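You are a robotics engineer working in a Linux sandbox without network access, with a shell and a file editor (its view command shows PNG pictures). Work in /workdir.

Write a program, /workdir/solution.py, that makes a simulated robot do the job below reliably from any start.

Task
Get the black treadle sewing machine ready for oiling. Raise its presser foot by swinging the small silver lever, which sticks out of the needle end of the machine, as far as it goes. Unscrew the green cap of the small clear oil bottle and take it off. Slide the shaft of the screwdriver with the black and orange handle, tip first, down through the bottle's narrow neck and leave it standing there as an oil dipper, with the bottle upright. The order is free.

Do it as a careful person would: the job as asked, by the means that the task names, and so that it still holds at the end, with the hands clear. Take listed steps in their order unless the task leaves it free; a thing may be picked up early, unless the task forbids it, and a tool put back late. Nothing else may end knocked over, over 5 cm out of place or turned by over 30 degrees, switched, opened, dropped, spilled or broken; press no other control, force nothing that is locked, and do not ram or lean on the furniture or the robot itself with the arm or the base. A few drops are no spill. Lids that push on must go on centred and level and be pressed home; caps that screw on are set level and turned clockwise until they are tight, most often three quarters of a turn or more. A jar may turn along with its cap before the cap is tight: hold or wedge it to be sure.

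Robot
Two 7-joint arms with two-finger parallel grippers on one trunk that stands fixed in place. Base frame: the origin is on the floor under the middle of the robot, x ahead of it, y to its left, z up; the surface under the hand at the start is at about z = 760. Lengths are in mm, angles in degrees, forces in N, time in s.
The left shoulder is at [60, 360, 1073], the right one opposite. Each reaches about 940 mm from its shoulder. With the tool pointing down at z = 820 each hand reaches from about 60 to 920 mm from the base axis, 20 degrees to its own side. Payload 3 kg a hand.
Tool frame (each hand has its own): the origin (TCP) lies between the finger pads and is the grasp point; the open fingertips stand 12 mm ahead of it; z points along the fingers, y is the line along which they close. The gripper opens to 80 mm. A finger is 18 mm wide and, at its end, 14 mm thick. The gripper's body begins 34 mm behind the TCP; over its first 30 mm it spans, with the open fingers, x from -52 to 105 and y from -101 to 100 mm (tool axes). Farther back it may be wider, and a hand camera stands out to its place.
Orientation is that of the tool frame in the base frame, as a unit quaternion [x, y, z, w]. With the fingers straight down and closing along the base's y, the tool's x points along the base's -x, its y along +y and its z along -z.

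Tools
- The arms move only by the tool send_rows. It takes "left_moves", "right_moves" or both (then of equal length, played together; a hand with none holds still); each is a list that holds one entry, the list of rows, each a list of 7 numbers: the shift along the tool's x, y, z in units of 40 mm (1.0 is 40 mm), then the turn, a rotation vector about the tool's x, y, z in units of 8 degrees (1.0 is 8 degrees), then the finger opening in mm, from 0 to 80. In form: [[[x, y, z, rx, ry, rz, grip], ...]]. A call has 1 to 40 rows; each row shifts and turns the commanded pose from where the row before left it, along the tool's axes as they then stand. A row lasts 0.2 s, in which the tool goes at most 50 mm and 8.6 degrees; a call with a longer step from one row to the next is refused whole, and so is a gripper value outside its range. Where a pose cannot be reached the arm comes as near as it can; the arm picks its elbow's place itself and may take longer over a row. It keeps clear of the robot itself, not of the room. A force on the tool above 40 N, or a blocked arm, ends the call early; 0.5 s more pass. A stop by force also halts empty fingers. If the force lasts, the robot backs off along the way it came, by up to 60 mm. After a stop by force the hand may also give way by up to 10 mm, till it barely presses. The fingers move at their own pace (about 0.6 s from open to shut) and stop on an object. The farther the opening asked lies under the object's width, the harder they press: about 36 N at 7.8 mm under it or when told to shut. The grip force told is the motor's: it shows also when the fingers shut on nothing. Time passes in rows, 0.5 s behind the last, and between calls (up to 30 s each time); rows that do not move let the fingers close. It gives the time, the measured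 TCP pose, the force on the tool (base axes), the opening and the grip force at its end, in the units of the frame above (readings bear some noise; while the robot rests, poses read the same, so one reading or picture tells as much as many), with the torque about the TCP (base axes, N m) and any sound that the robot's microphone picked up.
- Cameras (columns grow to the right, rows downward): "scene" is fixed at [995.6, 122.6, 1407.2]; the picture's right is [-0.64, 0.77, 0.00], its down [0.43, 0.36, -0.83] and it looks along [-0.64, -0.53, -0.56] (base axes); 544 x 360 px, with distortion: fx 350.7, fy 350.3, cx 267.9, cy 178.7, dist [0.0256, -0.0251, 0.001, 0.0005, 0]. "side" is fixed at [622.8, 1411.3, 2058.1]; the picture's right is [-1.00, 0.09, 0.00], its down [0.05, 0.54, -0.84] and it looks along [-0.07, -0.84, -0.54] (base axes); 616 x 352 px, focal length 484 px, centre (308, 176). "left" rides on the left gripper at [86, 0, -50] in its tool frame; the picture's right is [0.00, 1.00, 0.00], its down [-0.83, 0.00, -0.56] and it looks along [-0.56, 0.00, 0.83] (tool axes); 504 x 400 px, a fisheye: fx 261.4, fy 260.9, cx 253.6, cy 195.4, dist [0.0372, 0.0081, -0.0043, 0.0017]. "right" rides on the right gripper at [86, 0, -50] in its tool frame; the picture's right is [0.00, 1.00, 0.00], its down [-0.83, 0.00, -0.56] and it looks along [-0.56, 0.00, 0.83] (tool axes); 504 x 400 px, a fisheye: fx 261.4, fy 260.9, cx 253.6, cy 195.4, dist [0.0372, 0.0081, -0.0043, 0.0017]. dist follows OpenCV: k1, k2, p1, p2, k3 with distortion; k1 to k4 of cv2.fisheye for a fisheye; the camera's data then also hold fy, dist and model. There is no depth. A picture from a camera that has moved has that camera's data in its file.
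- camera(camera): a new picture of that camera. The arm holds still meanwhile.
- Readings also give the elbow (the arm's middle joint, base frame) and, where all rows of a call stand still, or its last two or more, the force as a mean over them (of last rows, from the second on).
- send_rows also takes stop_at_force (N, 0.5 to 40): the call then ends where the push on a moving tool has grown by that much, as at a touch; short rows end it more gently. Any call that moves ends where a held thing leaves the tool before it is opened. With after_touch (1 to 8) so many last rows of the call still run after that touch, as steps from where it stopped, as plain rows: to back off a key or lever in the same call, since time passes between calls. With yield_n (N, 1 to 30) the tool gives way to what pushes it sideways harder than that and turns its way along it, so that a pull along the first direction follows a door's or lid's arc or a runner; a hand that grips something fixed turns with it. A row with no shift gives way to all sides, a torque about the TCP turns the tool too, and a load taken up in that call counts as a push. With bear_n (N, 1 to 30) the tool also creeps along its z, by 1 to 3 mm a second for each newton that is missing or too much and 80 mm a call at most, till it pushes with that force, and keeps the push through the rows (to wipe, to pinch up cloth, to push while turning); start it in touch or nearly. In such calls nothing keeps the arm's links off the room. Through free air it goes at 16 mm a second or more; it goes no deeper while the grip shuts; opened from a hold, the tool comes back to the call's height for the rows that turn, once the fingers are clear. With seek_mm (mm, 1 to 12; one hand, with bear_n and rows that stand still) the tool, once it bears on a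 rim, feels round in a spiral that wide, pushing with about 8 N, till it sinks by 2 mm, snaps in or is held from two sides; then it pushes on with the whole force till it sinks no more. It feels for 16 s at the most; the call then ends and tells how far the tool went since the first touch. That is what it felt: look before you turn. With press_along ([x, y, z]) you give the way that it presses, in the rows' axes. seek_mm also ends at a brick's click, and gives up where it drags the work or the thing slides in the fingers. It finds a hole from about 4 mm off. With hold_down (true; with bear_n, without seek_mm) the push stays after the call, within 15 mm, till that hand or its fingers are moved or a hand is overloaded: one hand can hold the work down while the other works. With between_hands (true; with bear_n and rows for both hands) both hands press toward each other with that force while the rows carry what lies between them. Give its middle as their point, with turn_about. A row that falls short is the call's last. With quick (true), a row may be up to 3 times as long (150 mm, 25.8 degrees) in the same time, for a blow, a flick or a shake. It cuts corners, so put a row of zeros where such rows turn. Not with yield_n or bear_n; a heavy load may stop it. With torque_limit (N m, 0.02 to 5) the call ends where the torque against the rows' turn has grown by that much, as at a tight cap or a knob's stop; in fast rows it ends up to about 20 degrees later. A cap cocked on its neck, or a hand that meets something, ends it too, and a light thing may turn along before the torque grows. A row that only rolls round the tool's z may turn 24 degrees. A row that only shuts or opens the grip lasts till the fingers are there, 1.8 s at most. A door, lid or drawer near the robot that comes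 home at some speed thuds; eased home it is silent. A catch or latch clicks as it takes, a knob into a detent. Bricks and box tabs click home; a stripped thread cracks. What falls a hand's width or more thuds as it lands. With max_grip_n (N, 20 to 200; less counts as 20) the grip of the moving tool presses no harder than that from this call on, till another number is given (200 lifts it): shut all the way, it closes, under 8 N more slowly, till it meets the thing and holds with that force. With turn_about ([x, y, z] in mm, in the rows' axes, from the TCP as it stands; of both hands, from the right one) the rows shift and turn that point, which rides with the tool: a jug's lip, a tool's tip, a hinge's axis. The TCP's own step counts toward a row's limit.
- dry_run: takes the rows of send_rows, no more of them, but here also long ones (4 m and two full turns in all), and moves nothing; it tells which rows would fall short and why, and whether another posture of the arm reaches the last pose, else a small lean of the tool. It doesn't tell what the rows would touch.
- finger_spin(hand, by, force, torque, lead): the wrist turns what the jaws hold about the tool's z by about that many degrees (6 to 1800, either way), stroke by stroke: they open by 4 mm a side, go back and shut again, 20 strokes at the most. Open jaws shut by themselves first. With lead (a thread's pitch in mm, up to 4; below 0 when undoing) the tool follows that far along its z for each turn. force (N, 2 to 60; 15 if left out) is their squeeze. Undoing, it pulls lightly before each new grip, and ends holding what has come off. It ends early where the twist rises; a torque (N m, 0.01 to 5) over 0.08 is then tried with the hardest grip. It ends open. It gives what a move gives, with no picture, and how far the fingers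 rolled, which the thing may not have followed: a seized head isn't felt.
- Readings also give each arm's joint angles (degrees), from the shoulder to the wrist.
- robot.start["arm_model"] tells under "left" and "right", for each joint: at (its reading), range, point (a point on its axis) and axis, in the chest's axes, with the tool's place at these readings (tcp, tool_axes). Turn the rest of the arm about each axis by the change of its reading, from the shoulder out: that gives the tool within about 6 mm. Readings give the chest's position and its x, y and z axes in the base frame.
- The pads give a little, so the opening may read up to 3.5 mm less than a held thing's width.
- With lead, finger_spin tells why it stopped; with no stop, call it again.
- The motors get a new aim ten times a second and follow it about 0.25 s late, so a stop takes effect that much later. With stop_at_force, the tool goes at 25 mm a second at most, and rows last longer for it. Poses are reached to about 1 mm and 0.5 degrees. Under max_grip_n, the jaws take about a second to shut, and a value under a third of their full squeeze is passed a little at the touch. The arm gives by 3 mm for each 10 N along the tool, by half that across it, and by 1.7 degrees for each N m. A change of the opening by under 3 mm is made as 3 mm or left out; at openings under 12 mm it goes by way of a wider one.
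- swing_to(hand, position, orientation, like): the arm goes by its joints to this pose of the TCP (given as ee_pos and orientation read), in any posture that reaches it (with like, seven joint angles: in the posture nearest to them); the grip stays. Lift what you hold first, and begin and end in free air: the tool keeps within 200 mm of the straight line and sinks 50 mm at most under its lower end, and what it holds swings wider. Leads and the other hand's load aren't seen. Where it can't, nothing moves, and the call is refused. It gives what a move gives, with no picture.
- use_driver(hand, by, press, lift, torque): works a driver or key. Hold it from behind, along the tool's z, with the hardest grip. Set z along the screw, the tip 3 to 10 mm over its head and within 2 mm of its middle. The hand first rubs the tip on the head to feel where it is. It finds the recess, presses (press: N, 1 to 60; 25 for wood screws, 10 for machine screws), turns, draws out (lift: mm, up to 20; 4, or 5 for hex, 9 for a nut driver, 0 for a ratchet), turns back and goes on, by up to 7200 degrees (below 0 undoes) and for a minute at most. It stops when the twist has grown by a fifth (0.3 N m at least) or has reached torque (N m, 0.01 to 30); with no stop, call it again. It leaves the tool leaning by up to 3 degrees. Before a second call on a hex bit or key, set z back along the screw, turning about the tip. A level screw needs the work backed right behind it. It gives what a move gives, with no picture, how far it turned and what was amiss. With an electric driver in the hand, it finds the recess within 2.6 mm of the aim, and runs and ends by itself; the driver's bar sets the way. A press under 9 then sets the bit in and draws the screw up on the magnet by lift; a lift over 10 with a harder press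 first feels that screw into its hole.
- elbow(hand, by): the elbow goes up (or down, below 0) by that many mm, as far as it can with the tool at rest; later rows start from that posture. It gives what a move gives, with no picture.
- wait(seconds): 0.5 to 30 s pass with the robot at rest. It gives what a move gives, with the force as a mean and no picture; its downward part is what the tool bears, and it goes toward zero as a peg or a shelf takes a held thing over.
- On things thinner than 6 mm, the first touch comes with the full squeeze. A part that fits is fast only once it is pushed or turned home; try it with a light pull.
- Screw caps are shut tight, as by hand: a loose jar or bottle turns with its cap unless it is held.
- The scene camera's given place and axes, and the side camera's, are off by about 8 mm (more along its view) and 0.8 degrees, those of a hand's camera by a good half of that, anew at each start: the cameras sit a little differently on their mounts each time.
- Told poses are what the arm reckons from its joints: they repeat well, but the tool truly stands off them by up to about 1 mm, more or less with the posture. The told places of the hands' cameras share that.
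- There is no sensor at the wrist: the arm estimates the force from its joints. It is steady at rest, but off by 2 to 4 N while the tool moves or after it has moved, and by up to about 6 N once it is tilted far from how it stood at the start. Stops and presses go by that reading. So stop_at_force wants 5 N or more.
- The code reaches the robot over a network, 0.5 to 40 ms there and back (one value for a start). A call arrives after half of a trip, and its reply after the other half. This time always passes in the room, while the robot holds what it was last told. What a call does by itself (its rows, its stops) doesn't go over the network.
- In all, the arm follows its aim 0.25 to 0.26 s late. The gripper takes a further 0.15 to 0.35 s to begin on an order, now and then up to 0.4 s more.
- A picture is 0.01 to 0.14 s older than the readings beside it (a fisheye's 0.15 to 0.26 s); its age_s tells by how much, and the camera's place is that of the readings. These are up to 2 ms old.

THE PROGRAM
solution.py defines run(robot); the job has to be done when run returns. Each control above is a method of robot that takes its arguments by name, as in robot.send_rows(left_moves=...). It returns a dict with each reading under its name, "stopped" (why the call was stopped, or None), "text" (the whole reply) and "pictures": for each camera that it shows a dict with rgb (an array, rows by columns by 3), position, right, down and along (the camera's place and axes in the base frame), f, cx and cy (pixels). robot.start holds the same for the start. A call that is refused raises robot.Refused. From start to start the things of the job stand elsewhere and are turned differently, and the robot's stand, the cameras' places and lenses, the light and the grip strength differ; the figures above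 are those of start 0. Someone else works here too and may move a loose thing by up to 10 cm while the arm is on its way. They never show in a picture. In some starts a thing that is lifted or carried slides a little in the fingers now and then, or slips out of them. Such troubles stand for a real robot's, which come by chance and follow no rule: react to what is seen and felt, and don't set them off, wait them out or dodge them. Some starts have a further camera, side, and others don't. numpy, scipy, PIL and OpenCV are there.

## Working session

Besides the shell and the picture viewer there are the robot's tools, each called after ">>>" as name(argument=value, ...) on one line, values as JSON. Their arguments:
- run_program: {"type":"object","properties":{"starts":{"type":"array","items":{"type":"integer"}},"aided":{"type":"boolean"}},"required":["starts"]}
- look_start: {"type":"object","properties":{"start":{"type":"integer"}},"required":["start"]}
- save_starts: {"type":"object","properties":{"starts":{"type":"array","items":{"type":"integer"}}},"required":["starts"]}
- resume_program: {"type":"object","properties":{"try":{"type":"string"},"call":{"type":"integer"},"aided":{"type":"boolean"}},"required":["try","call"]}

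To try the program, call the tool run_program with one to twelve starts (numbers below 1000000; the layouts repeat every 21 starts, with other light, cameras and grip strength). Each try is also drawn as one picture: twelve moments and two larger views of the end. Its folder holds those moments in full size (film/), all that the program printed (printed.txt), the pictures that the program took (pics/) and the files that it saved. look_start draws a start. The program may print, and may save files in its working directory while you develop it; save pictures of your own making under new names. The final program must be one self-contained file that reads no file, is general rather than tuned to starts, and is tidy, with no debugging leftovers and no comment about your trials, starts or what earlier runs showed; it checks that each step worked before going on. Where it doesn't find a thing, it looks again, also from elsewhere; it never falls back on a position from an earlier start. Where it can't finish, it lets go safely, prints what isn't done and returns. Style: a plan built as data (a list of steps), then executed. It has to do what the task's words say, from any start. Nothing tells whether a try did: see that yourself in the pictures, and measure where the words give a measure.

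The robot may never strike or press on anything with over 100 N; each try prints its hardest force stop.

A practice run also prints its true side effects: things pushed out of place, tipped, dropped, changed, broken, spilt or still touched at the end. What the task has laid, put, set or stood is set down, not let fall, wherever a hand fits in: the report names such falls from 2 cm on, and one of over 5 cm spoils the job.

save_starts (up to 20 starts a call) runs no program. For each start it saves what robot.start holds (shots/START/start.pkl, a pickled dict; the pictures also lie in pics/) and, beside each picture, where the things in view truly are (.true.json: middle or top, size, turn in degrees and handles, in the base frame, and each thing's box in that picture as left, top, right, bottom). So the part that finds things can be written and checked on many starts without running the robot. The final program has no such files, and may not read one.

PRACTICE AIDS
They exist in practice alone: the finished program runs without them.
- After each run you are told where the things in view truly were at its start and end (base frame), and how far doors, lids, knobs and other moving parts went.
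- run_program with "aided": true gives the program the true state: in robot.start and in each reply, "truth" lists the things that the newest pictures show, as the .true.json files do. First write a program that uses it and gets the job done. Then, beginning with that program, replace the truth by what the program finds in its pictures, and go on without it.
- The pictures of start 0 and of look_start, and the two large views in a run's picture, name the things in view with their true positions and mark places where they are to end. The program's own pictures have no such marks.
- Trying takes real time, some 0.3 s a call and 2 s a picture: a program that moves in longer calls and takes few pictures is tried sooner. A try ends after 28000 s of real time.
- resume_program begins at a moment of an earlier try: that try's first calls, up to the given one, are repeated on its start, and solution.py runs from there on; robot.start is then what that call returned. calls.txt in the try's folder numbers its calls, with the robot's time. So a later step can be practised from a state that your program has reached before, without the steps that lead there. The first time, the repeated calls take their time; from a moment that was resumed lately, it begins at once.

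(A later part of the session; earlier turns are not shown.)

```bash
cd /workdir && ls && wc -l src/*.py dev/*.py && cat dev/hook.py dev/build.sh
```

```text
dev
pics
runs
shots
solution.py
src
start0
view
    84 src/10_head.py
   130 src/20_arm.py
   178 src/30_plan.py
   114 src/40_camera.py
   175 src/50_find.py
   245 src/60_robot.py
   504 src/70_steps.py
    48 src/80_run.py
   126 dev/base.py
    61 dev/fake.py
    63 dev/hook.py
    21 dev/kin0.py
    11 dev/layouts.py
    29 dev/lib.py
    15 dev/mont.py
    15 dev/t1.py
    11 dev/t10.py
    33 dev/t11.py
     9 dev/t12.py
    14 dev/t13.py
    21 dev/t14.py
    17 dev/t15.py
     7 dev/t16.py
     4 dev/t17.py
    19 dev/t18.py
    13 dev/t19.py
    19 dev/t2.py
    14 dev/t3.py
    15 dev/t4.py
     7 dev/t5.py
    13 dev/t6.py
    16 dev/t7.py
    29 dev/t8.py
    42 dev/t9.py
    10 dev/tab.py
     9 dev/x1.py
  2141 total


# ======== development hook ========
import pickle, time
np.set_printoptions(precision=1, suppress=True, linewidth=200)
USE_TRUTH = __TRUTH__
TRUTH, SHOTS, FINDS = {}, [], []
SHORT = {'hair oil bottle': 'B', 'hair oil cap': 'C', 'cross screwdriver': 'D', 'treadle machine foot lever': 'L'}
def _truth(reply):
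    for t in reply.get('truth') or []:
        k = SHORT.get(t['name'])
        if k:
            old = TRUTH.get(k); TRUTH[k] = t
            if old is None or norm(np.subtract(old['centre'], t['centre'])) > 1.5 or old.get('tilt') != t.get('tilt'):
                print('      truth', k, t['centre'], 'yaw', t.get('yaw'), 'tilt', t.get('tilt'), t.get('now', ''), t.get('handles', '') if k == 'D' else '')
_call = Arm.call
N = [0]
def call(self, control, **a):
    reply = _call(self, control, **a); N[0] += 1
    g = {k: v for k, v in a.items() if k in ('stop_at_force', 'by')}
    rows = a.get(self.name + '_moves')
    extra = ' | '.join(l for l in reply['text'].split('\n') if 'sound' in l.lower() or 'heard' in l.lower())
    if control != 'wait':
        print(N[0], f"{reply['clock']:.1f}", self.name[0], control, len(rows[0]) if rows else '', g or '', self.pose[0], 'w', self.width, 'F', reply[self.name + '_wrist_force'],
              'dq %.0f' % np.abs(self.posture - a['like']).max() if 'like' in a else '', reply['stopped'] or '', extra)
    _truth(reply)
    return reply
Arm.call = call
_init = Picture.__init__
def init(self, data, pose, lens):
    _init(self, data, pose, lens); self.saved = dict(data=dict(data), pose=pose, lens=lens, truth=dict(TRUTH), call=N[0])
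Picture.__init__ = init
def true_driver():
    D = TRUTH['D']; c = np.array(D['centre'], float); d = unit(c - D['handles'][0])
    return Driver(c, d) if D['tilt'] > 8 else Driver(at_height(c, c[2] - 1.5), unit(heading(D['yaw']) - UP * DRIVER_SLOPE))
def true_machine():
    L = TRUTH['L']; a = L['axis']; yaw = float(np.round(np.degrees(np.arctan2(a[0], -a[1]))))
    return Machine(at_height(np.array(L['pivot']) - turn(UP, yaw) @ [25, 153, 874], 0), yaw)
def wrap_finder(name, true, err):
    f = globals()[name]
    def g(pictures, *a, **k):
        t0 = time.time(); r = f(pictures, *a, **k)
        try: t = true()
        except KeyError: t = None
        FINDS.append(dict(name=name, pictures=[p.saved for p in pictures], args=[tuple(x) if isinstance(x, tuple) else x for x in a], found=tuple(r) if isinstance(r, tuple) else r, truth=dict(TRUTH)))
        print('   >', name, len(pictures), None if r is None else ('err', *err(r, t)) if t is not None else r)
        return t if USE_TRUTH and t is not None else r
    globals()[name] = g
wrap_finder('find_machine', true_machine, lambda r, t: (((in_base(r, [25, 153, 0]) - in_base(t, [25, 153, 0])) @ turn(UP, t.yaw))[:2], round(float(r.yaw - t.yaw), 1)))
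wrap_finder('find_cap', lambda: np.array(TRUTH['C']['centre']) - UP * 7, lambda r, t: (r - t,))
wrap_finder('find_oil', lambda: at_height(TRUTH['B']['centre'], TABLE), lambda r, t: (r - t,))
for _n in ('find_lying_driver', 'find_raised_driver'):
    wrap_finder(_n, true_driver, lambda r, t: (r.collar - t.collar, 'tip', r.collar + r.direction * 102 - t.collar - t.direction * 102))
def _named(step):
    def action(job):
        print('==', step.name); step.action(job)
    return step._replace(action=action)
PLAN = [_named(step) for step in PLAN]
_run = run
def run(robot):
    _truth(robot.start)
    try: _run(robot)
    finally: pickle.dump(FINDS, open('finds.pkl', 'wb'))
cd /workdir; cat src/*.py > solution.py
[ -n "$1" ] && sed "s/__TRUTH__/$1/" dev/hook.py >> solution.py
python3 -c "import ast;ast.parse(open('solution.py').read())"; wc -l solution.py
```

```bash
cd /workdir && cat src/10_head.py src/20_arm.py src/30_plan.py
```

```text
"""Gets the treadle sewing machine ready for oiling.

The job is a list of steps (PLAN, at the end of the file), each with an action and a test that
tells whether it is done. Things are found in the pictures of the hand cameras, and every motion
is tried on a model of the arms and the work place before it is sent.

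Lengths are in mm, angles in degrees, forces in N. A pose is a pair (position, rotation matrix).
"""
from collections import namedtuple
from copy import copy
from itertools import product

import cv2
import numpy as np
from scipy.spatial.transform import Rotation


class Setback(Exception):
    """A step did not go as planned and has to be tried again."""


# ---------------------------------------------------------------------------------------------
# Geometry
# ---------------------------------------------------------------------------------------------

X, Y, UP = np.eye(3)
TABLE = 760.0


def norm(v):
    return np.linalg.norm(v, axis=-1)


def unit(v):
    v = np.asarray(v, float)
    return v / (norm(v)[..., None] + 1e-12)


def turn(axis, angle):
    return Rotation.from_rotvec(unit(axis) * angle, degrees=True).as_matrix()


def heading(angle):
    a = np.radians(angle)
    return np.stack([np.cos(a), np.sin(a), np.zeros_like(a)], -1)


def bearing(v):
    return float(np.degrees(np.arctan2(v[1], v[0])))


def at_height(point, z):
    return np.array([point[0], point[1], z], float)


def axes(z, x):
    """The rotation whose z axis is z and whose x axis lies nearest to x."""
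    z = unit(z)
    x = unit(x - z * (x @ z))
    return np.column_stack([x, np.cross(z, x), z])


def aim(azimuth, pitch, roll=0.0):
    """Fingers along the azimuth and down by the pitch; at roll 0 the camera is on top."""
    return turn(UP, azimuth) @ turn(Y, pitch) @ axes(X, UP) @ turn(UP, roll)


def twist(first, second):
    """The rotation vector that leads from the first rotation to the second, in the first's axes."""
    return Rotation.from_matrix(np.swapaxes(first, -1, -2) @ second).as_rotvec(degrees=True)


def subdivide(ways, mm, degrees):
    """Positions and rotations in short steps along ways that have equally many poses."""
    p = np.array([[pose[0] for pose in way] for way in ways], float)
    r = np.array([[pose[1] for pose in way] for way in ways], float)
    points, rotations = [p[:, 0]], [r[:, 0]]
    for k in range(p.shape[1] - 1):
        shift, roll = p[:, k + 1] - p[:, k], twist(r[:, k], r[:, k + 1])
        count = int(np.ceil(max(norm(shift).max() / mm, norm(roll).max() / degrees, 1e-6)))
        for share in np.arange(1, count + 1) / count:
            points.append(p[:, k] + shift * share)
            rotations.append(r[:, k] @ Rotation.from_rotvec(roll * share, degrees=True).as_matrix())
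    return np.stack(points, 1), np.stack(rotations, 1)


# ---------------------------------------------------------------------------------------------
# The arms: kinematics and a body made of balls
# ---------------------------------------------------------------------------------------------

# From joint to joint with all angles at zero; the joints turn about z and y by turns.
LINKS = np.array([[0, 0, 0], [0, 0, 0], [0, 0, 316], [82.5, 0, 0], [-82.5, 0, 384], [0, 0, 0],
                  [-88, 0, 107], [0, 0, 100]], float)
# link, x, y, z, radius
ARM_BALLS = np.array([
    [1, 0, 0, 140, 62], [2, 0, 0, -90, 62], [2, 40, 20, -35, 60], [2, 82, 55, 0, 58],
    [3, 0, -55, 0, 58], [3, -45, -20, 35, 60], [3, -82, 0, 75, 60],
    [4, 0, 0, -250, 60], [4, 0, 20, -200, 55], [4, 0, 60, -155, 45], [4, 0, 80, -105, 42],
    [4, 0, 85, -55, 46], [4, 0, 80, 0, 55], [4, 0, 25, 0, 57],
    [5, 0, 0, 0, 56], [5, -45, 0, -15, 50], [5, -88, 0, -38, 48], [5, -88, 0, 5, 46],
    [5, -88, 0, 45, 46]], float)
# x, y, z, radius in the tool's frame: palm, back of the hand, wrist, camera, box opposite it
HAND_BALLS = np.array(
    [[0, y, -56, 23] for y in (-80, -48, -16, 16, 48, 80)]
    + [[0, y, -45, 14] for y in (-90, 90)] + [[0, y, -78, 32] for y in (-72, -36, 0, 36, 72)]
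    + [[0, 0, -125, 46], [0, 65, -122, 28], [0, -65, -122, 28]]
    + [[93, 0, -62, 22], [58, 0, -80, 13], [-39, 0, -52, 16], [-39, 0, -68, 16]], float)
FINGERTIP = 12.0
OPEN = 80.0
LENS = np.array([86.0, 0.0, -50.0]), axes(np.array([-0.5625, 0.0, 0.8268]), X)
NO_LOAD = np.zeros((0, 4))


def finger_balls(opening):
    return np.array([[0, side * (opening / 2 + y), z, r] for side in (-1, 1)
                     for y, z, r in ((7, 2, 11), (13, -14, 12), (15, -28, 13))], float)


def about_y(a):
    c, s, o = np.cos(a), np.sin(a), np.zeros_like(a)
    return np.stack([c, o, s, o, o + 1, o, -s, o, c], -1).reshape(a.shape + (3, 3))


def about_z(a):
    c, s, o = np.cos(a), np.sin(a), np.zeros_like(a)
    return np.stack([c, -s, o, s, c, o, o, o, o + 1], -1).reshape(a.shape + (3, 3))


class Kinematics:
    """One arm's model. Postures q are arrays of shape (n, 7)."""

    def __init__(self, name, start):
        model = start["arm_model"][name]
        self.name = name
        self.limits = np.array(model["range"], float)
        self.shoulder = np.array(start["chest position"], float) + model["point"][0]
        self.sign = np.where(np.arange(7) % 2, 1.0, np.sign(model["axis"][0][2]))

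    def links(self, q):
        """Origins and axes of the seven links and of the tool."""
        a = np.radians(q * self.sign)
        p, r = np.tile(self.shoulder, (len(q), 1)), np.tile(np.eye(3), (len(q), 1, 1))
        origins, frames = [], []
        for j, link in enumerate(LINKS):
            p = p + r @ link
            if j < 7:
                r = r @ (about_y if j % 2 else about_z)(a[:, j])
            origins.append(p)
            frames.append(r)
        return np.stack(origins, 1), np.stack(frames, 1)

    def tool(self, q):
        origins, frames = self.links(q)
        return origins[:, 7], frames[:, 7]

    def leeway(self, q):
        """How far the joints are from their limits and the elbow from being stretched."""
        return np.minimum(np.minimum(q - self.limits[:, 0], self.limits[:, 1] - q).min(1),
                          q[:, 3] - 27)

    def postures(self, p, r, step=7.0):
        """All postures that reach a pose, for a comb of angles of the last joint."""
        q7 = np.arange(*self.limits[6], step)
        r6 = r @ about_z(-np.radians(q7 * self.sign[6]))
        wrist = p - r @ LINKS[7] - r6 @ LINKS[6] - self.shoulder
        upper, fore = LINKS[2] + LINKS[3], LINKS[4]
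        found = []
        with np.errstate(invalid="ignore"):
            bend = (norm(wrist) ** 2 - upper @ upper - fore @ fore) / (2 * norm(upper) * norm(fore))
            q4 = np.arccos(bend) + np.arctan2(upper[0], upper[2]) - np.arctan2(fore[0], fore[2])
            v = about_y(-q4) @ upper + fore
            w = np.einsum("nji,nj->ni", r6, wrist)
            first = np.arcsin(-w[:, 1] / v[:, 0])
            for q5, s in product((first, np.pi - first), (1, -1)):
                q6 = np.arctan2(v[:, 0] * np.cos(q5), v[:, 2]) - np.arctan2(w[:, 0], w[:, 2])
                m = r6 @ about_y(-q6) @ about_z(-q5) @ about_y(-q4)
                q = np.column_stack([np.arctan2(s * m[:, 1, 2], s * m[:, 0, 2]),
                                     s * np.arccos(np.clip(m[:, 2, 2], -1, 1)),
                                     np.arctan2(s * m[:, 2, 1], -s * m[:, 2, 0]), q4, q5, q6])
                found.append(np.column_stack([(np.degrees(q) * self.sign[:6] + 180) % 360 - 180, q7]))
            q = np.concatenate(found)
            return q[self.leeway(q) > 0]

    def follow(self, q, p, r):
        """The postures after a short move of the tool to p and r, with the least joint motion."""
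        for _ in range(2):
            origins, frames = self.links(q)
            spin = np.stack([frames[:, j, :, 1 if j % 2 else 2] * self.sign[j] for j in range(7)], 1)
            jacobian = np.concatenate([np.cross(spin, origins[:, 7:] - origins[:, :7]) / 300, spin], 2)
            error = np.concatenate([(p - origins[:, 7]) / 300,
                                    np.cross(frames[:, 7], r, axis=1).sum(2) / 2], 1)
            gram = jacobian.transpose(0, 2, 1) @ jacobian + 1e-5 * np.eye(6)
            q = q + np.degrees(jacobian @ np.linalg.solve(gram, error[..., None]))[..., 0]
        return q

    def balls(self, q):
        """Centres of the arm's balls, and the tool's pose."""
        origins, frames = self.links(q)
        link = ARM_BALLS[:, 0].astype(int)
        offsets = ARM_BALLS[:, 1:4] * [1, self.sign[0], 1]
        centres = origins[:, link] + np.einsum("nbij,bj->nbi", frames[:, link], offsets)
        return centres, origins[:, 7], frames[:, 7]


def carried(balls, p, r):
    """Centres of balls that ride with the tool."""
    return p[:, None] + balls[:, :3] @ r.transpose(0, 2, 1)


def ball_gap(first, first_radii, second, second_radii):
    """The least gap between two sets of balls, for each posture."""
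    squared = ((first ** 2).sum(-1)[:, :, None] + (second ** 2).sum(-1)[:, None]
               - 2 * first @ second.transpose(0, 2, 1))
    return (np.sqrt(np.maximum(squared, 0)) - first_radii[:, None] - second_radii).min((1, 2))


# ---------------------------------------------------------------------------------------------
# Free space and motion planning
# ---------------------------------------------------------------------------------------------

# An upright prism with rounded edges: a rectangle (centre, half sides, yaw) grown by a radius.
Solid = namedtuple("Solid", "name centre half radius low high yaw")
# A way that an arm can go: which of the offered ways, its postures from end to end, its merit.
Option = namedtuple("Option", "index postures merit")


def block(name, x, y, z, radius=0.0):
    half = np.array([np.ptp(x), np.ptp(y)]) / 2 - radius
    return Solid(name, np.array([np.mean(x), np.mean(y), 0]), half, radius, z[0], z[1], 0.0)


def column(name, centre, radius, low, high):
    return Solid(name, at_height(centre, 0), np.zeros(2), radius, low, high, 0.0)


# The room that the arms keep out of, in the machine's frame: the origin is under the middle of
# its bed, x points to its back and y to its needle end.
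TABLE_TOP = ((-275, 210), (-365, 620))
KEEP_OUT = [
    block("table", *TABLE_TOP, (0, TABLE)),
    block("bed", (-92, 84), (-194, 182), (TABLE, 766)),
    block("bobbin", (-88, -42), (-33, 13), (TABLE, 780)),
    block("head", (-26, 37), (92, 149), (853, 977), 10),
    block("needle", (-14, 24), (105, 135), (TABLE, 1008)),
    block("tension", (-50, -10), (103, 135), (877, 909), 12),
    block("take-up", (-42, -20), (88, 114), (935, 962), 8),
    block("lever", (-50, 30), (149, 168), (825, 895)),
    block("arm", (-25, 45), (-180, 95), (895, 1005)),
    block("pillar", (-52, 55), (-180, -75), (TABLE, 970)),
    block("wheel", (-70, 90), (-235, -175), (TABLE, 1000)),
    column("jar", (-197, -165), 70, TABLE, 1018),
    column("rags", (98, 235), 68, TABLE, 842),
    block("bundle", (-135, 140), (445, 600), (TABLE, 845), 45),
    block("boxes", (92, 260), (-365, 140), (TABLE, 900)),
    block("patterns", (140, 260), (140, 620), (TABLE, 870)),
    block("wall", (125, 600), (-1500, 1500), (980, 2500)),
    block("laundry", (-1500, 600), (1120, 1500), (0, 2500)),
    block("laundry", (-1500, -950), (500, 1500), (1340, 2500)),
    block("laundry", (-1500, 600), (-1500, 1500), (1640, 2500)),
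]
ROBOT_STAND = [block("stand", (-290, 170), (-570, 570), (0, 745)),
               column("stand", (-160, 0), 45, 745, 1750)]
ARM_PAD = 12.0      # extra gap that the links keep, since their posture is less sure than the tool's
NEAR_GAP = 4.0      # least gap of a planned working motion
FREE_GAP = 22.0     # least gap on the way between two of them
LEEWAY = 13.0       # least distance of the joints from their limits


def solid_gaps(solids, centres, radii):
    """Gaps of shape (postures, balls, solids)."""
    table = np.array([[*s.centre[:2], *s.half, s.radius, (s.low + s.high) / 2, (s.high - s.low) / 2,
                       *heading(s.yaw)[:2]] for s in solids], np.float32)
    cx, cy, hx, hy, radius, cz, hz, cos, sin = table.T
    centres = centres.astype(np.float32)
    dx, dy = centres[..., :1] - cx, centres[..., 1:2] - cy
    u, v = np.abs(dx * cos + dy * sin) - hx, np.abs(dy * cos - dx * sin) - hy
    flat = np.sqrt(np.maximum(u, 0) ** 2 + np.maximum(v, 0) ** 2) - radius
    tall = np.abs(centres[..., 2:] - cz) - hz
    outside = np.sqrt(np.maximum(flat, 0) ** 2 + np.maximum(tall, 0) ** 2)
    return outside + np.minimum(np.maximum(flat, tall), 0) - radii.astype(np.float32)[:, None]


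class Space:
    """What one arm has to keep clear of. Fingers and load may meet the solids named in touch."""

    def __init__(self, arm, solids, other, opening, load=NO_LOAD, touch=()):
        self.arm, self.solids = arm, solids
        self.other_centres, self.other_radii = other
        self.hand = np.vstack([HAND_BALLS, finger_balls(opening), load])
        self.free_pairs = np.outer(np.arange(len(self.hand)) >= len(HAND_BALLS),
                                   [s.name in touch for s in solids])
        self.trunk = [column("trunk", arm.shoulder, 85, 745, 1000),
                      column("trunk", arm.shoulder, 135, 1000, 1140)]

    def hand_gap(self, p, r):
        centres, radii = carried(self.hand, p, r), self.hand[:, 3]
        gaps = np.where(self.free_pairs, np.inf, solid_gaps(self.solids, centres, radii))
        return np.minimum(gaps.min((1, 2)), self.other_gap(centres, radii))

    def other_gap(self, centres, radii):
        return ball_gap(centres, radii, self.other_centres[None], self.other_radii)

    def link_gap(self, q):
        centres, p, r = self.arm.balls(q)
        radii = ARM_BALLS[:, 4] + ARM_PAD
        hand, hand_radii = carried(self.hand, p, r), self.hand[:, 3]
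        return np.min([
            solid_gaps(self.solids, centres, radii).min((1, 2)),
            self.other_gap(centres, radii),
            solid_gaps(self.trunk, centres[:, 8:], radii[8:]).min((1, 2)),
            solid_gaps(self.trunk, hand, hand_radii).min((1, 2)),
            ball_gap(hand, hand_radii, centres[:, :11], radii[:11]) + 20], axis=0)

    def gap(self, q):
        return np.minimum(self.link_gap(q), self.hand_gap(*self.arm.tool(q)))

    def options(self, ways, near=None, costs=None, start=None, gap=NEAR_GAP, leeway=LEEWAY):
        """The ways that the arm can follow, with the postures to do so, the best first.

        Postures close to `near` are preferred; with `start`, only that first posture is tried.
        """
        p, r = subdivide(ways, 25, 12)
        hand = np.min([self.hand_gap(p[:, t], r[:, t]) for t in range(p.shape[1])], axis=0)
        seeds = [(i, start[None] if start is not None else self.arm.postures(p[i, 0], r[i, 0]))
                 for i in np.flatnonzero(hand >= gap)]
        index = np.array([i for i, q in seeds for _ in q], int)
        if not len(index):
            return []
        trail = np.concatenate([q for _, q in seeds])[:, None]
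        least, slack = np.full((2, len(index)), np.inf)
        for t in range(p.shape[1]):
            q = self.arm.follow(trail[:, -1], p[index, t], r[index, t])
            slack = np.minimum(slack, self.arm.leeway(q))
            keep = ((slack >= leeway) & (np.abs(q - trail[:, -1]).max(1) < 22)
                    & (norm(self.arm.tool(q)[0] - p[index, t]) < 1))
            if keep.any():
                least[keep] = np.minimum(least[keep], self.link_gap(q[keep]))
            keep &= least >= gap
            if not keep.any():
                return []
            trail = np.concatenate([trail, q[:, None]], 1)[keep]
            index, least, slack = index[keep], least[keep], slack[keep]
        merit = (np.interp(hand[index], (0, 10, 30), (0, 25, 35)) + np.minimum(least, 50) / 2
                 + np.interp(slack, (10, 22, 35), (0, 18, 24)))
        if near is not None:
            merit -= norm(trail[:, 0] - near) / 12
        if costs is not None:
            merit -= np.asarray(costs)[index]
        return [Option(index[k], trail[k, 1:], merit[k]) for k in np.argsort(-merit)]

    def route(self, start, goal, rng):
        """Postures that lead from start to goal by straight joint motions, or None."""
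        ends = np.array([start, goal])
        end_gaps = self.gap(ends)

        def free(a, b):
            q = np.linspace(a, b, int(np.abs(b - a).max() / 2.5) + 2)
            from_ends = np.abs(q[:, None] - ends).max(2)
            return bool((self.gap(q) >= np.minimum((end_gaps - 3 + from_ends).min(1), FREE_GAP)).all())

        if free(start, goal):
            return [start, goal]
        low = np.maximum(ends.min(0) - 70, self.arm.limits[:, 0] + 8)
        high = np.minimum(ends.max(0) + 70, self.arm.limits[:, 1] - 8)
        trees = [[[start]], [[goal]]]
        for k in range(1500):
            grown, other = trees[k % 2], trees[1 - k % 2]
            target = rng.uniform(low, high)
            branch = min(grown, key=lambda path: norm(path[-1] - target))
            q = branch[-1] + unit(target - branch[-1]) * min(45, norm(target - branch[-1]))
            if not free(branch[-1], q):
                continue
            grown.append(branch + [q])
            meeting = min(other, key=lambda path: norm(path[-1] - q))
            if free(q, meeting[-1]):
                path = grown[-1] + meeting[::-1]
                return self.shortened(path[::-1] if k % 2 else path, free, rng)
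        return None

    @staticmethod
    def shortened(path, free, rng):
        for _ in range(40):
            if len(path) > 2:
                i, j = np.sort(rng.choice(len(path) - 1, 2, replace=False))
                a, b = (path[k] + (path[k + 1] - path[k]) * rng.random() for k in (i, j))
                if free(a, b):
                    path = path[:i + 1] + [a, b] + path[j + 1:]
        kept, i = [path[0]], 0
        while i < len(path) - 1:
            i = next(j for j in range(len(path) - 1, i, -1) if j == i + 1 or free(path[i], path[j]))
            kept.append(path[i])
        return kept
```

```bash
cd /workdir && cat src/40_camera.py src/50_find.py
```

```text
# ---------------------------------------------------------------------------------------------
# The hand cameras
# ---------------------------------------------------------------------------------------------

# Part of a pattern: points where a layer of the picture is high, and their neighbours where it is
# low. If it is unsigned, only a difference counts. A pattern is a list of such parts.
Part = namedtuple("Part", "layer high low unsigned", defaults=[False])


class Picture:
    """A fisheye picture, taken with the tool at a pose and the lens at a pose on the tool."""

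    def __init__(self, data, pose, lens):
        self.focal = np.array([data["f"], data.get("fy", data["f"])])
        self.middle = np.array([data["cx"], data["cy"]])
        self.bend = [*data["dist"][::-1], 1.0]
        self.pose = pose
        self.eye = pose[0] + pose[1] @ lens[0]
        self.axes = pose[1] @ lens[1] @ turn(UP, 90)
        red, green, blue = cv2.split(cv2.GaussianBlur(np.float32(data["rgb"]), (0, 0), 0.6))
        # Each layer is scaled so that a step of 1 is a clear difference.
        self.layers = {"light": np.log((red + green + blue) / 3 + 8) * 2,
                       "green": (green - np.maximum(red, blue)) / (green + 25) * 5,
                       "gold": (np.minimum(red, green) - blue) / (red + 40) * 8,
                       "orange": np.minimum(red - green, 2 * (green - blue)) / (red + 25) * 4}

    def pixels(self, points):
        x, y, z = np.moveaxis((points - self.eye) @ self.axes, -1, 0)
        radius = np.hypot(x, y) + 1e-9
        angle = np.minimum(np.arctan2(radius, z), 1.5)
        scale = angle * np.polyval(self.bend, angle ** 2) / radius
        return self.middle + self.focal * np.stack([x * scale, y * scale], -1)

    def sample(self, layer, points):
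        """A layer's values at a two-dimensional array of points; NaN outside the picture."""
        pixels = self.pixels(points).astype(np.float32)
        return cv2.remap(self.layers[layer], pixels, None, cv2.INTER_LINEAR, borderValue=np.nan)

    def match(self, pattern, origins, frames):
        """From -1 to 1, how clearly the picture shows a pattern in each of the given places."""
        marks = []
        for layer, *sides, unsigned in pattern:
            high, low = (self.sample(layer, carried(side, origins, frames)) for side in sides)
            steps = np.nan_to_num(np.tanh(high - low))
            marks.append((np.abs(steps) if unsigned else steps).mean(1))
        return np.mean(marks, axis=0)

    def match_round(self, pattern, origins, directions):
        """The same for a round thing; the pattern's z is its axis and its x faces the camera."""
        across = unit(np.cross(directions, self.eye - origins))
        directions = np.broadcast_to(directions, across.shape)
        return self.match(pattern, origins,
                          np.stack([np.cross(across, directions), across, directions], -1))


def lattice(steps, counts):
    return np.array(list(product(*(range(-n, n + 1) for n in counts)))) * steps


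def rated(score, candidates):
    return np.concatenate([score(candidates[k:k + 2000]) for k in range(0, len(candidates), 2000)])


def search(score, centre, steps, counts, levels=5):
    """The parameters that score best, on a lattice round the centre and then on ever finer ones."""
    best = np.array(centre, float)
    for level in range(levels):
        grid = best + lattice(np.divide(steps, 2 ** level), np.minimum(counts, 1) if level else counts)
        scores = rated(score, grid)
        best = grid[scores.argmax()]
    return best, scores.max()


def edges(layer, lines, spacing, reach):
    """Part of a pattern: lines, each given as its two ends and the way to its high side."""
    high, low = [], []
    for first, last, way in np.array(lines, float):
        points = np.linspace(first, last, int(norm(last - first) / spacing) + 1)
        high.append(points + unit(way) * reach)
        low.append(points - unit(way) * reach)
    return Part(layer, np.concatenate(high), np.concatenate(low))


# The edges of a finger's dark pad and of its white link, with y counted from the gripping face.
PAD_EDGES = [((9, 9.3, -3), (9, 9.3, 10), Y), ((9, 1, 11.2), (9, 8, 11.2), UP),
             ((-9, 1, -3.3), (-9, 8, -3.3), -UP), ((6, 9.3, -3.8), (-7, 9.3, -3.4), -UP)]
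LINK_EDGES = [((9, 10, 11.2), (9, 13, 11.2), UP), ((9, 14.2, -3), (9, 14.2, 10), Y),
              ((9, 16.3, -5.1), (9, 26, -19.4), (0, 3, 2)), ((9, 26.6, -21), (9, 26.6, -28), Y)]


def find_lens(pictures, opening):
    """How the lens truly sits on the tool, from the edges of the fingers, or None."""
    parts = [edges("light", PAD_EDGES[:1], 1.5, 0.45), edges("light", PAD_EDGES[1:], 1.5, 0.45),
             edges("light", LINK_EDGES, 1.5, 0.45)._replace(unsigned=True)]
    pattern = [Part(layer, *((side + Y * opening / 2) * [1, finger, 1] for side in sides), unsigned)
               for layer, *sides, unsigned in parts for finger in (1, -1)]

    def lenses(errors):
        """Errors: three shifts along the lens's axes, and its roll."""
        return LENS[0] + errors[:, :3] @ LENS[1].T, LENS[1] @ about_z(np.radians(errors[:, 3]))

    def score(errors):
        places, frames = lenses(errors)
        marks = []
        for picture in pictures:
            seen = picture.pose[1] @ LENS[1] @ frames.transpose(0, 2, 1)
            marks.append(picture.match(pattern, picture.eye - np.einsum("nij,nj->ni", seen, places), seen))
        return np.mean(marks, axis=0)

    error = search(score, np.zeros(4), (0.7, 0.7, 1.6, 0), (14, 14, 14, 0), 1)[0]
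    error, mark = search(score, error, (0.4, 0.4, 0.8, 0.25), (3, 3, 4, 4))
    return tuple(part[0] for part in lenses(error[None])) if mark > 0.3 else None


# ---------------------------------------------------------------------------------------------
# The things of the job, and how they are found
# ---------------------------------------------------------------------------------------------

# The machine's frame: its origin on the floor under the bed, its yaw.
Machine = namedtuple("Machine", "origin yaw")
# The screwdriver: where the shaft leaves the handle, and the direction of the tip.
Driver = namedtuple("Driver", "collar direction")

BED_LEVEL = 764.5
BED_FRONT, BED_BACK, BED_WHEEL_END, BED_NEEDLE_END = -92.0, 82.0, -193.0, 181.0
BED_ROWS = (-78.7, 69.7)                    # two rows of gold diamonds run along the bed
BED_DIAMONDS = np.linspace(-177.5, 164.5, 30)

BOTTLE_RADIUS, OIL_LEVEL, NECK_LEVEL = 25.0, 815.0, 910.0
CAP_RADIUS, CAP_HEIGHT, CAP_ON_NECK = 17.0, 13.5, 901.0

SHAFT, SHAFT_RADIUS = 102.0, 2.75
DRIVER_LEVEL, DRIVER_SLOPE = 773.5, 0.035   # of its axis at the collar, when it lies on the table
# Along the screwdriver from the collar: where the handle is orange and black, and its radius.
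HANDLE_ORANGE = ((-97, -93, -90, -21, -14, -7), (12.0, 14.0, 15.0, 13.0, 13.5, 13.2))
HANDLE_BLACK = ((-80, -68, -56, -44, -32), (16.0, 17.0, 17.0, 15.5, 13.8))
HANDLE_SEAMS = ((-87, 15.3, -1), (-26, 13.2, 1))


def in_base(machine, points):
    return machine.origin + np.asarray(points, float) @ turn(UP, machine.yaw).T


def table_lattice(machine, step, level):
    x, y = (np.arange(low - 30, high, step) for low, high in TABLE_TOP)
    return in_base(machine, list(product(x, y, [level])))


def bed_outline(reach):
    front, back, wheel, needle, z = BED_FRONT, BED_BACK, BED_WHEEL_END, BED_NEEDLE_END, BED_LEVEL
    return [edges("light", [((front, wheel + 20, z), (front, -50, z), -X),
                            ((front, 50, z), (front, needle - 20, z), -X)], 22, reach),
            edges("light", [((front + 20, needle, z), (back - 30, needle, z), Y),
                            ((front + 20, wheel, z), (back - 90, wheel, z), -Y)], 14, reach)]


def bed_pattern():
    diamonds = np.array(list(product(BED_ROWS, BED_DIAMONDS[14:], [BED_LEVEL]))
                        + list(product(BED_ROWS[:1], BED_DIAMONDS[:12], [BED_LEVEL])))
    twice = np.tile(diamonds, (2, 1))
    sides = np.repeat([[1.0], [-1.0]], len(diamonds), axis=0)
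    return [Part("gold", twice, twice + sides * X * 7), Part("light", twice, twice + sides * Y * 5.9),
            *bed_outline(4)]


def machine_score(pictures, pattern):
    def score(places):
        origins, frames = places * [1, 1, 0], about_z(np.radians(places[:, 2]))
        return sum(picture.match(pattern, origins, frames) for picture in pictures)
    return score


def find_machine(pictures, guess=None):
    """The machine, by its black bed with the gold diamonds, or None."""
    if guess is None:
        places = lattice((20, 20, 8), (25, 45, 10)) + [750, 0, 0]
        marks = rated(machine_score(pictures, bed_outline(16)), places)
        seeds = []
        for place in places[np.argsort(-marks)[:300]]:
            if all(np.abs(place - seed).max() > 30 for seed in seeds):
                seeds.append(place)
        seeds = [search(machine_score(pictures, bed_outline(9)), seed, (7, 7, 3), (3, 3, 3), 2)[0]
                 for seed in seeds[:6]]
    else:
        seeds = [[*guess.origin[:2], guess.yaw]]
    pattern = bed_pattern()
    fits = [search(machine_score(pictures, pattern), seed, (3, 2.5, 0.8), (4, 6, 4)) for seed in seeds]
    place = max(fits, key=lambda fit: fit[1])[0]
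    rows_seen = max(machine_score([picture], pattern[:1])(place[None])[0] for picture in pictures)
    return Machine(at_height(place, 0), place[2]) if rows_seen > 0.3 else None


def drum_outline(radius, height, reach):
    """Points inside and outside the outline of an upright cylinder that is seen from above."""
    outward = heading(np.arange(5, 360, 10.0))
    upward = -np.sign(outward[:, :1]) * UP
    return [outward * (radius + way) + upward * (height / 2 + way) + UP * height / 2
            for way in (-reach, reach)]


def find_upright(pictures, pattern, places, least):
    """The best of the places for the foot of a round upright thing, made exact, or None."""
    def score(reach, pictures=pictures):
        return lambda feet: sum(picture.match_round(pattern(reach), feet, UP) for picture in pictures)

    if not len(places):
        return None
    foot = places[rated(score(5), places).argmax()]
    foot = search(score(1.5), foot, (1.5, 1.5, 0), (5, 5, 0))[0]
    return foot if max(score(3, [picture])(foot[None])[0] for picture in pictures) > least else None


def find_cap(pictures, machine, level=CAP_ON_NECK):
    """The middle of the green cap's lower rim, if it is at that level, or None."""
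    places = table_lattice(machine, 7, level)
    green = np.any([picture.sample("green", places[None] + UP * 8)[0] > 0.6 for picture in pictures], 0)
    return find_upright(pictures, lambda reach: [Part("green", *drum_outline(CAP_RADIUS, CAP_HEIGHT, reach))],
                        places[green], 0.5)


def find_oil(pictures, places):
    """The foot of the open bottle, by its dark oil, at or near one of the places, or None."""
    def pattern(reach):
        return [Part("light", *drum_outline(BOTTLE_RADIUS - 1.5, OIL_LEVEL - TABLE, reach)[::-1])]
    return find_upright(pictures, pattern, places, 0.3)


def driver_pattern(reach):
    def flanks(stations, radii, inside, outside):
        return [np.array([[0, side * (radius * share + way), z] for z, radius in zip(stations, radii)
                          for side in (-1, 1)]) for share, way in (inside, outside)]

    def seams(way):
        return np.array([heading(angle) * radius + UP * (z + toward * way)
                         for z, radius, toward in HANDLE_SEAMS for angle in (-40.0, 0.0, 40.0)])

    shaft = np.linspace(10, 80, 8), [SHAFT_RADIUS] * 8
    tip = (91, 94, 97), [SHAFT_RADIUS] * 3
    return [Part("orange", *flanks(*HANDLE_ORANGE, (1, -reach), (1, reach))),
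            Part("orange", seams(reach), seams(-reach)),
            Part("light", *flanks(*HANDLE_BLACK, (1, reach), (1, -reach))),
            Part("gold", *flanks(*shaft, (1, reach), (0.3, 0))),
            Part("light", *flanks(*tip, (1, reach), (0, 0)))]


def driver_score(pictures, reach, drivers):
    pattern = driver_pattern(reach)
    return lambda places: sum(picture.match_round(pattern, *drivers(places)) for picture in pictures)


def driver_if_seen(pictures, driver):
    pattern = driver_pattern(3)[:2]
    marks = [picture.match_round(pattern, driver.collar[None], driver.direction) for picture in pictures]
    return driver if np.max(marks) > 0.35 else None


def find_lying_driver(pictures, machine):
    """The screwdriver lying on the table, by the two orange parts of its handle, or None."""
    def drivers(places):
        directions = unit(heading(places[:, 2]) - UP * DRIVER_SLOPE)
        return Driver(places * [1, 1, 0] + UP * DRIVER_LEVEL + directions * 13, directions)

    spots = table_lattice(machine, 7, DRIVER_LEVEL)
    spots = spots[np.any([picture.sample("orange", spots[None])[0] > 1 for picture in pictures], 0)]
    if not len(spots):
        return None
    places = np.array([[*spot[:2], yaw] for spot in spots for yaw in range(0, 360, 6)])
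    place = places[rated(driver_score(pictures, 6, drivers), places).argmax()]
    reversed_place = place - heading(place[2]) * 81 + UP * 180
    place = max((search(driver_score(pictures, 2, drivers), seed, (1.8, 1.8, 1.2), (5, 5, 7))
                 for seed in (place, reversed_place)), key=lambda fit: fit[1])[0]
    return driver_if_seen(pictures, Driver(*(part[0] for part in drivers(place[None]))))


def find_raised_driver(pictures, guess):
    """The screwdriver near where it is expected, from pictures out of several directions."""
    frame = axes(guess.direction, np.eye(3)[np.abs(guess.direction).argmin()])

    def drivers(shifts):
        """Shifts: of the collar in three directions, and of the butt in two."""
        collars = guess.collar + shifts[:, :3] @ frame.T
        butts = guess.collar + (np.column_stack([shifts[:, 3:], shifts[:, 2] - 90])) @ frame.T
        return Driver(collars, unit(collars - butts))

    shift = search(driver_score(pictures, 6, drivers), np.zeros(5), [6] * 5, (3, 3, 5, 2, 2), 2)[0]
    shift = search(driver_score(pictures, 1.8, drivers), shift, [1.5] * 5, (2, 2, 3, 2, 2))[0]
    return driver_if_seen(pictures, Driver(*(part[0] for part in drivers(shift[None]))))
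```

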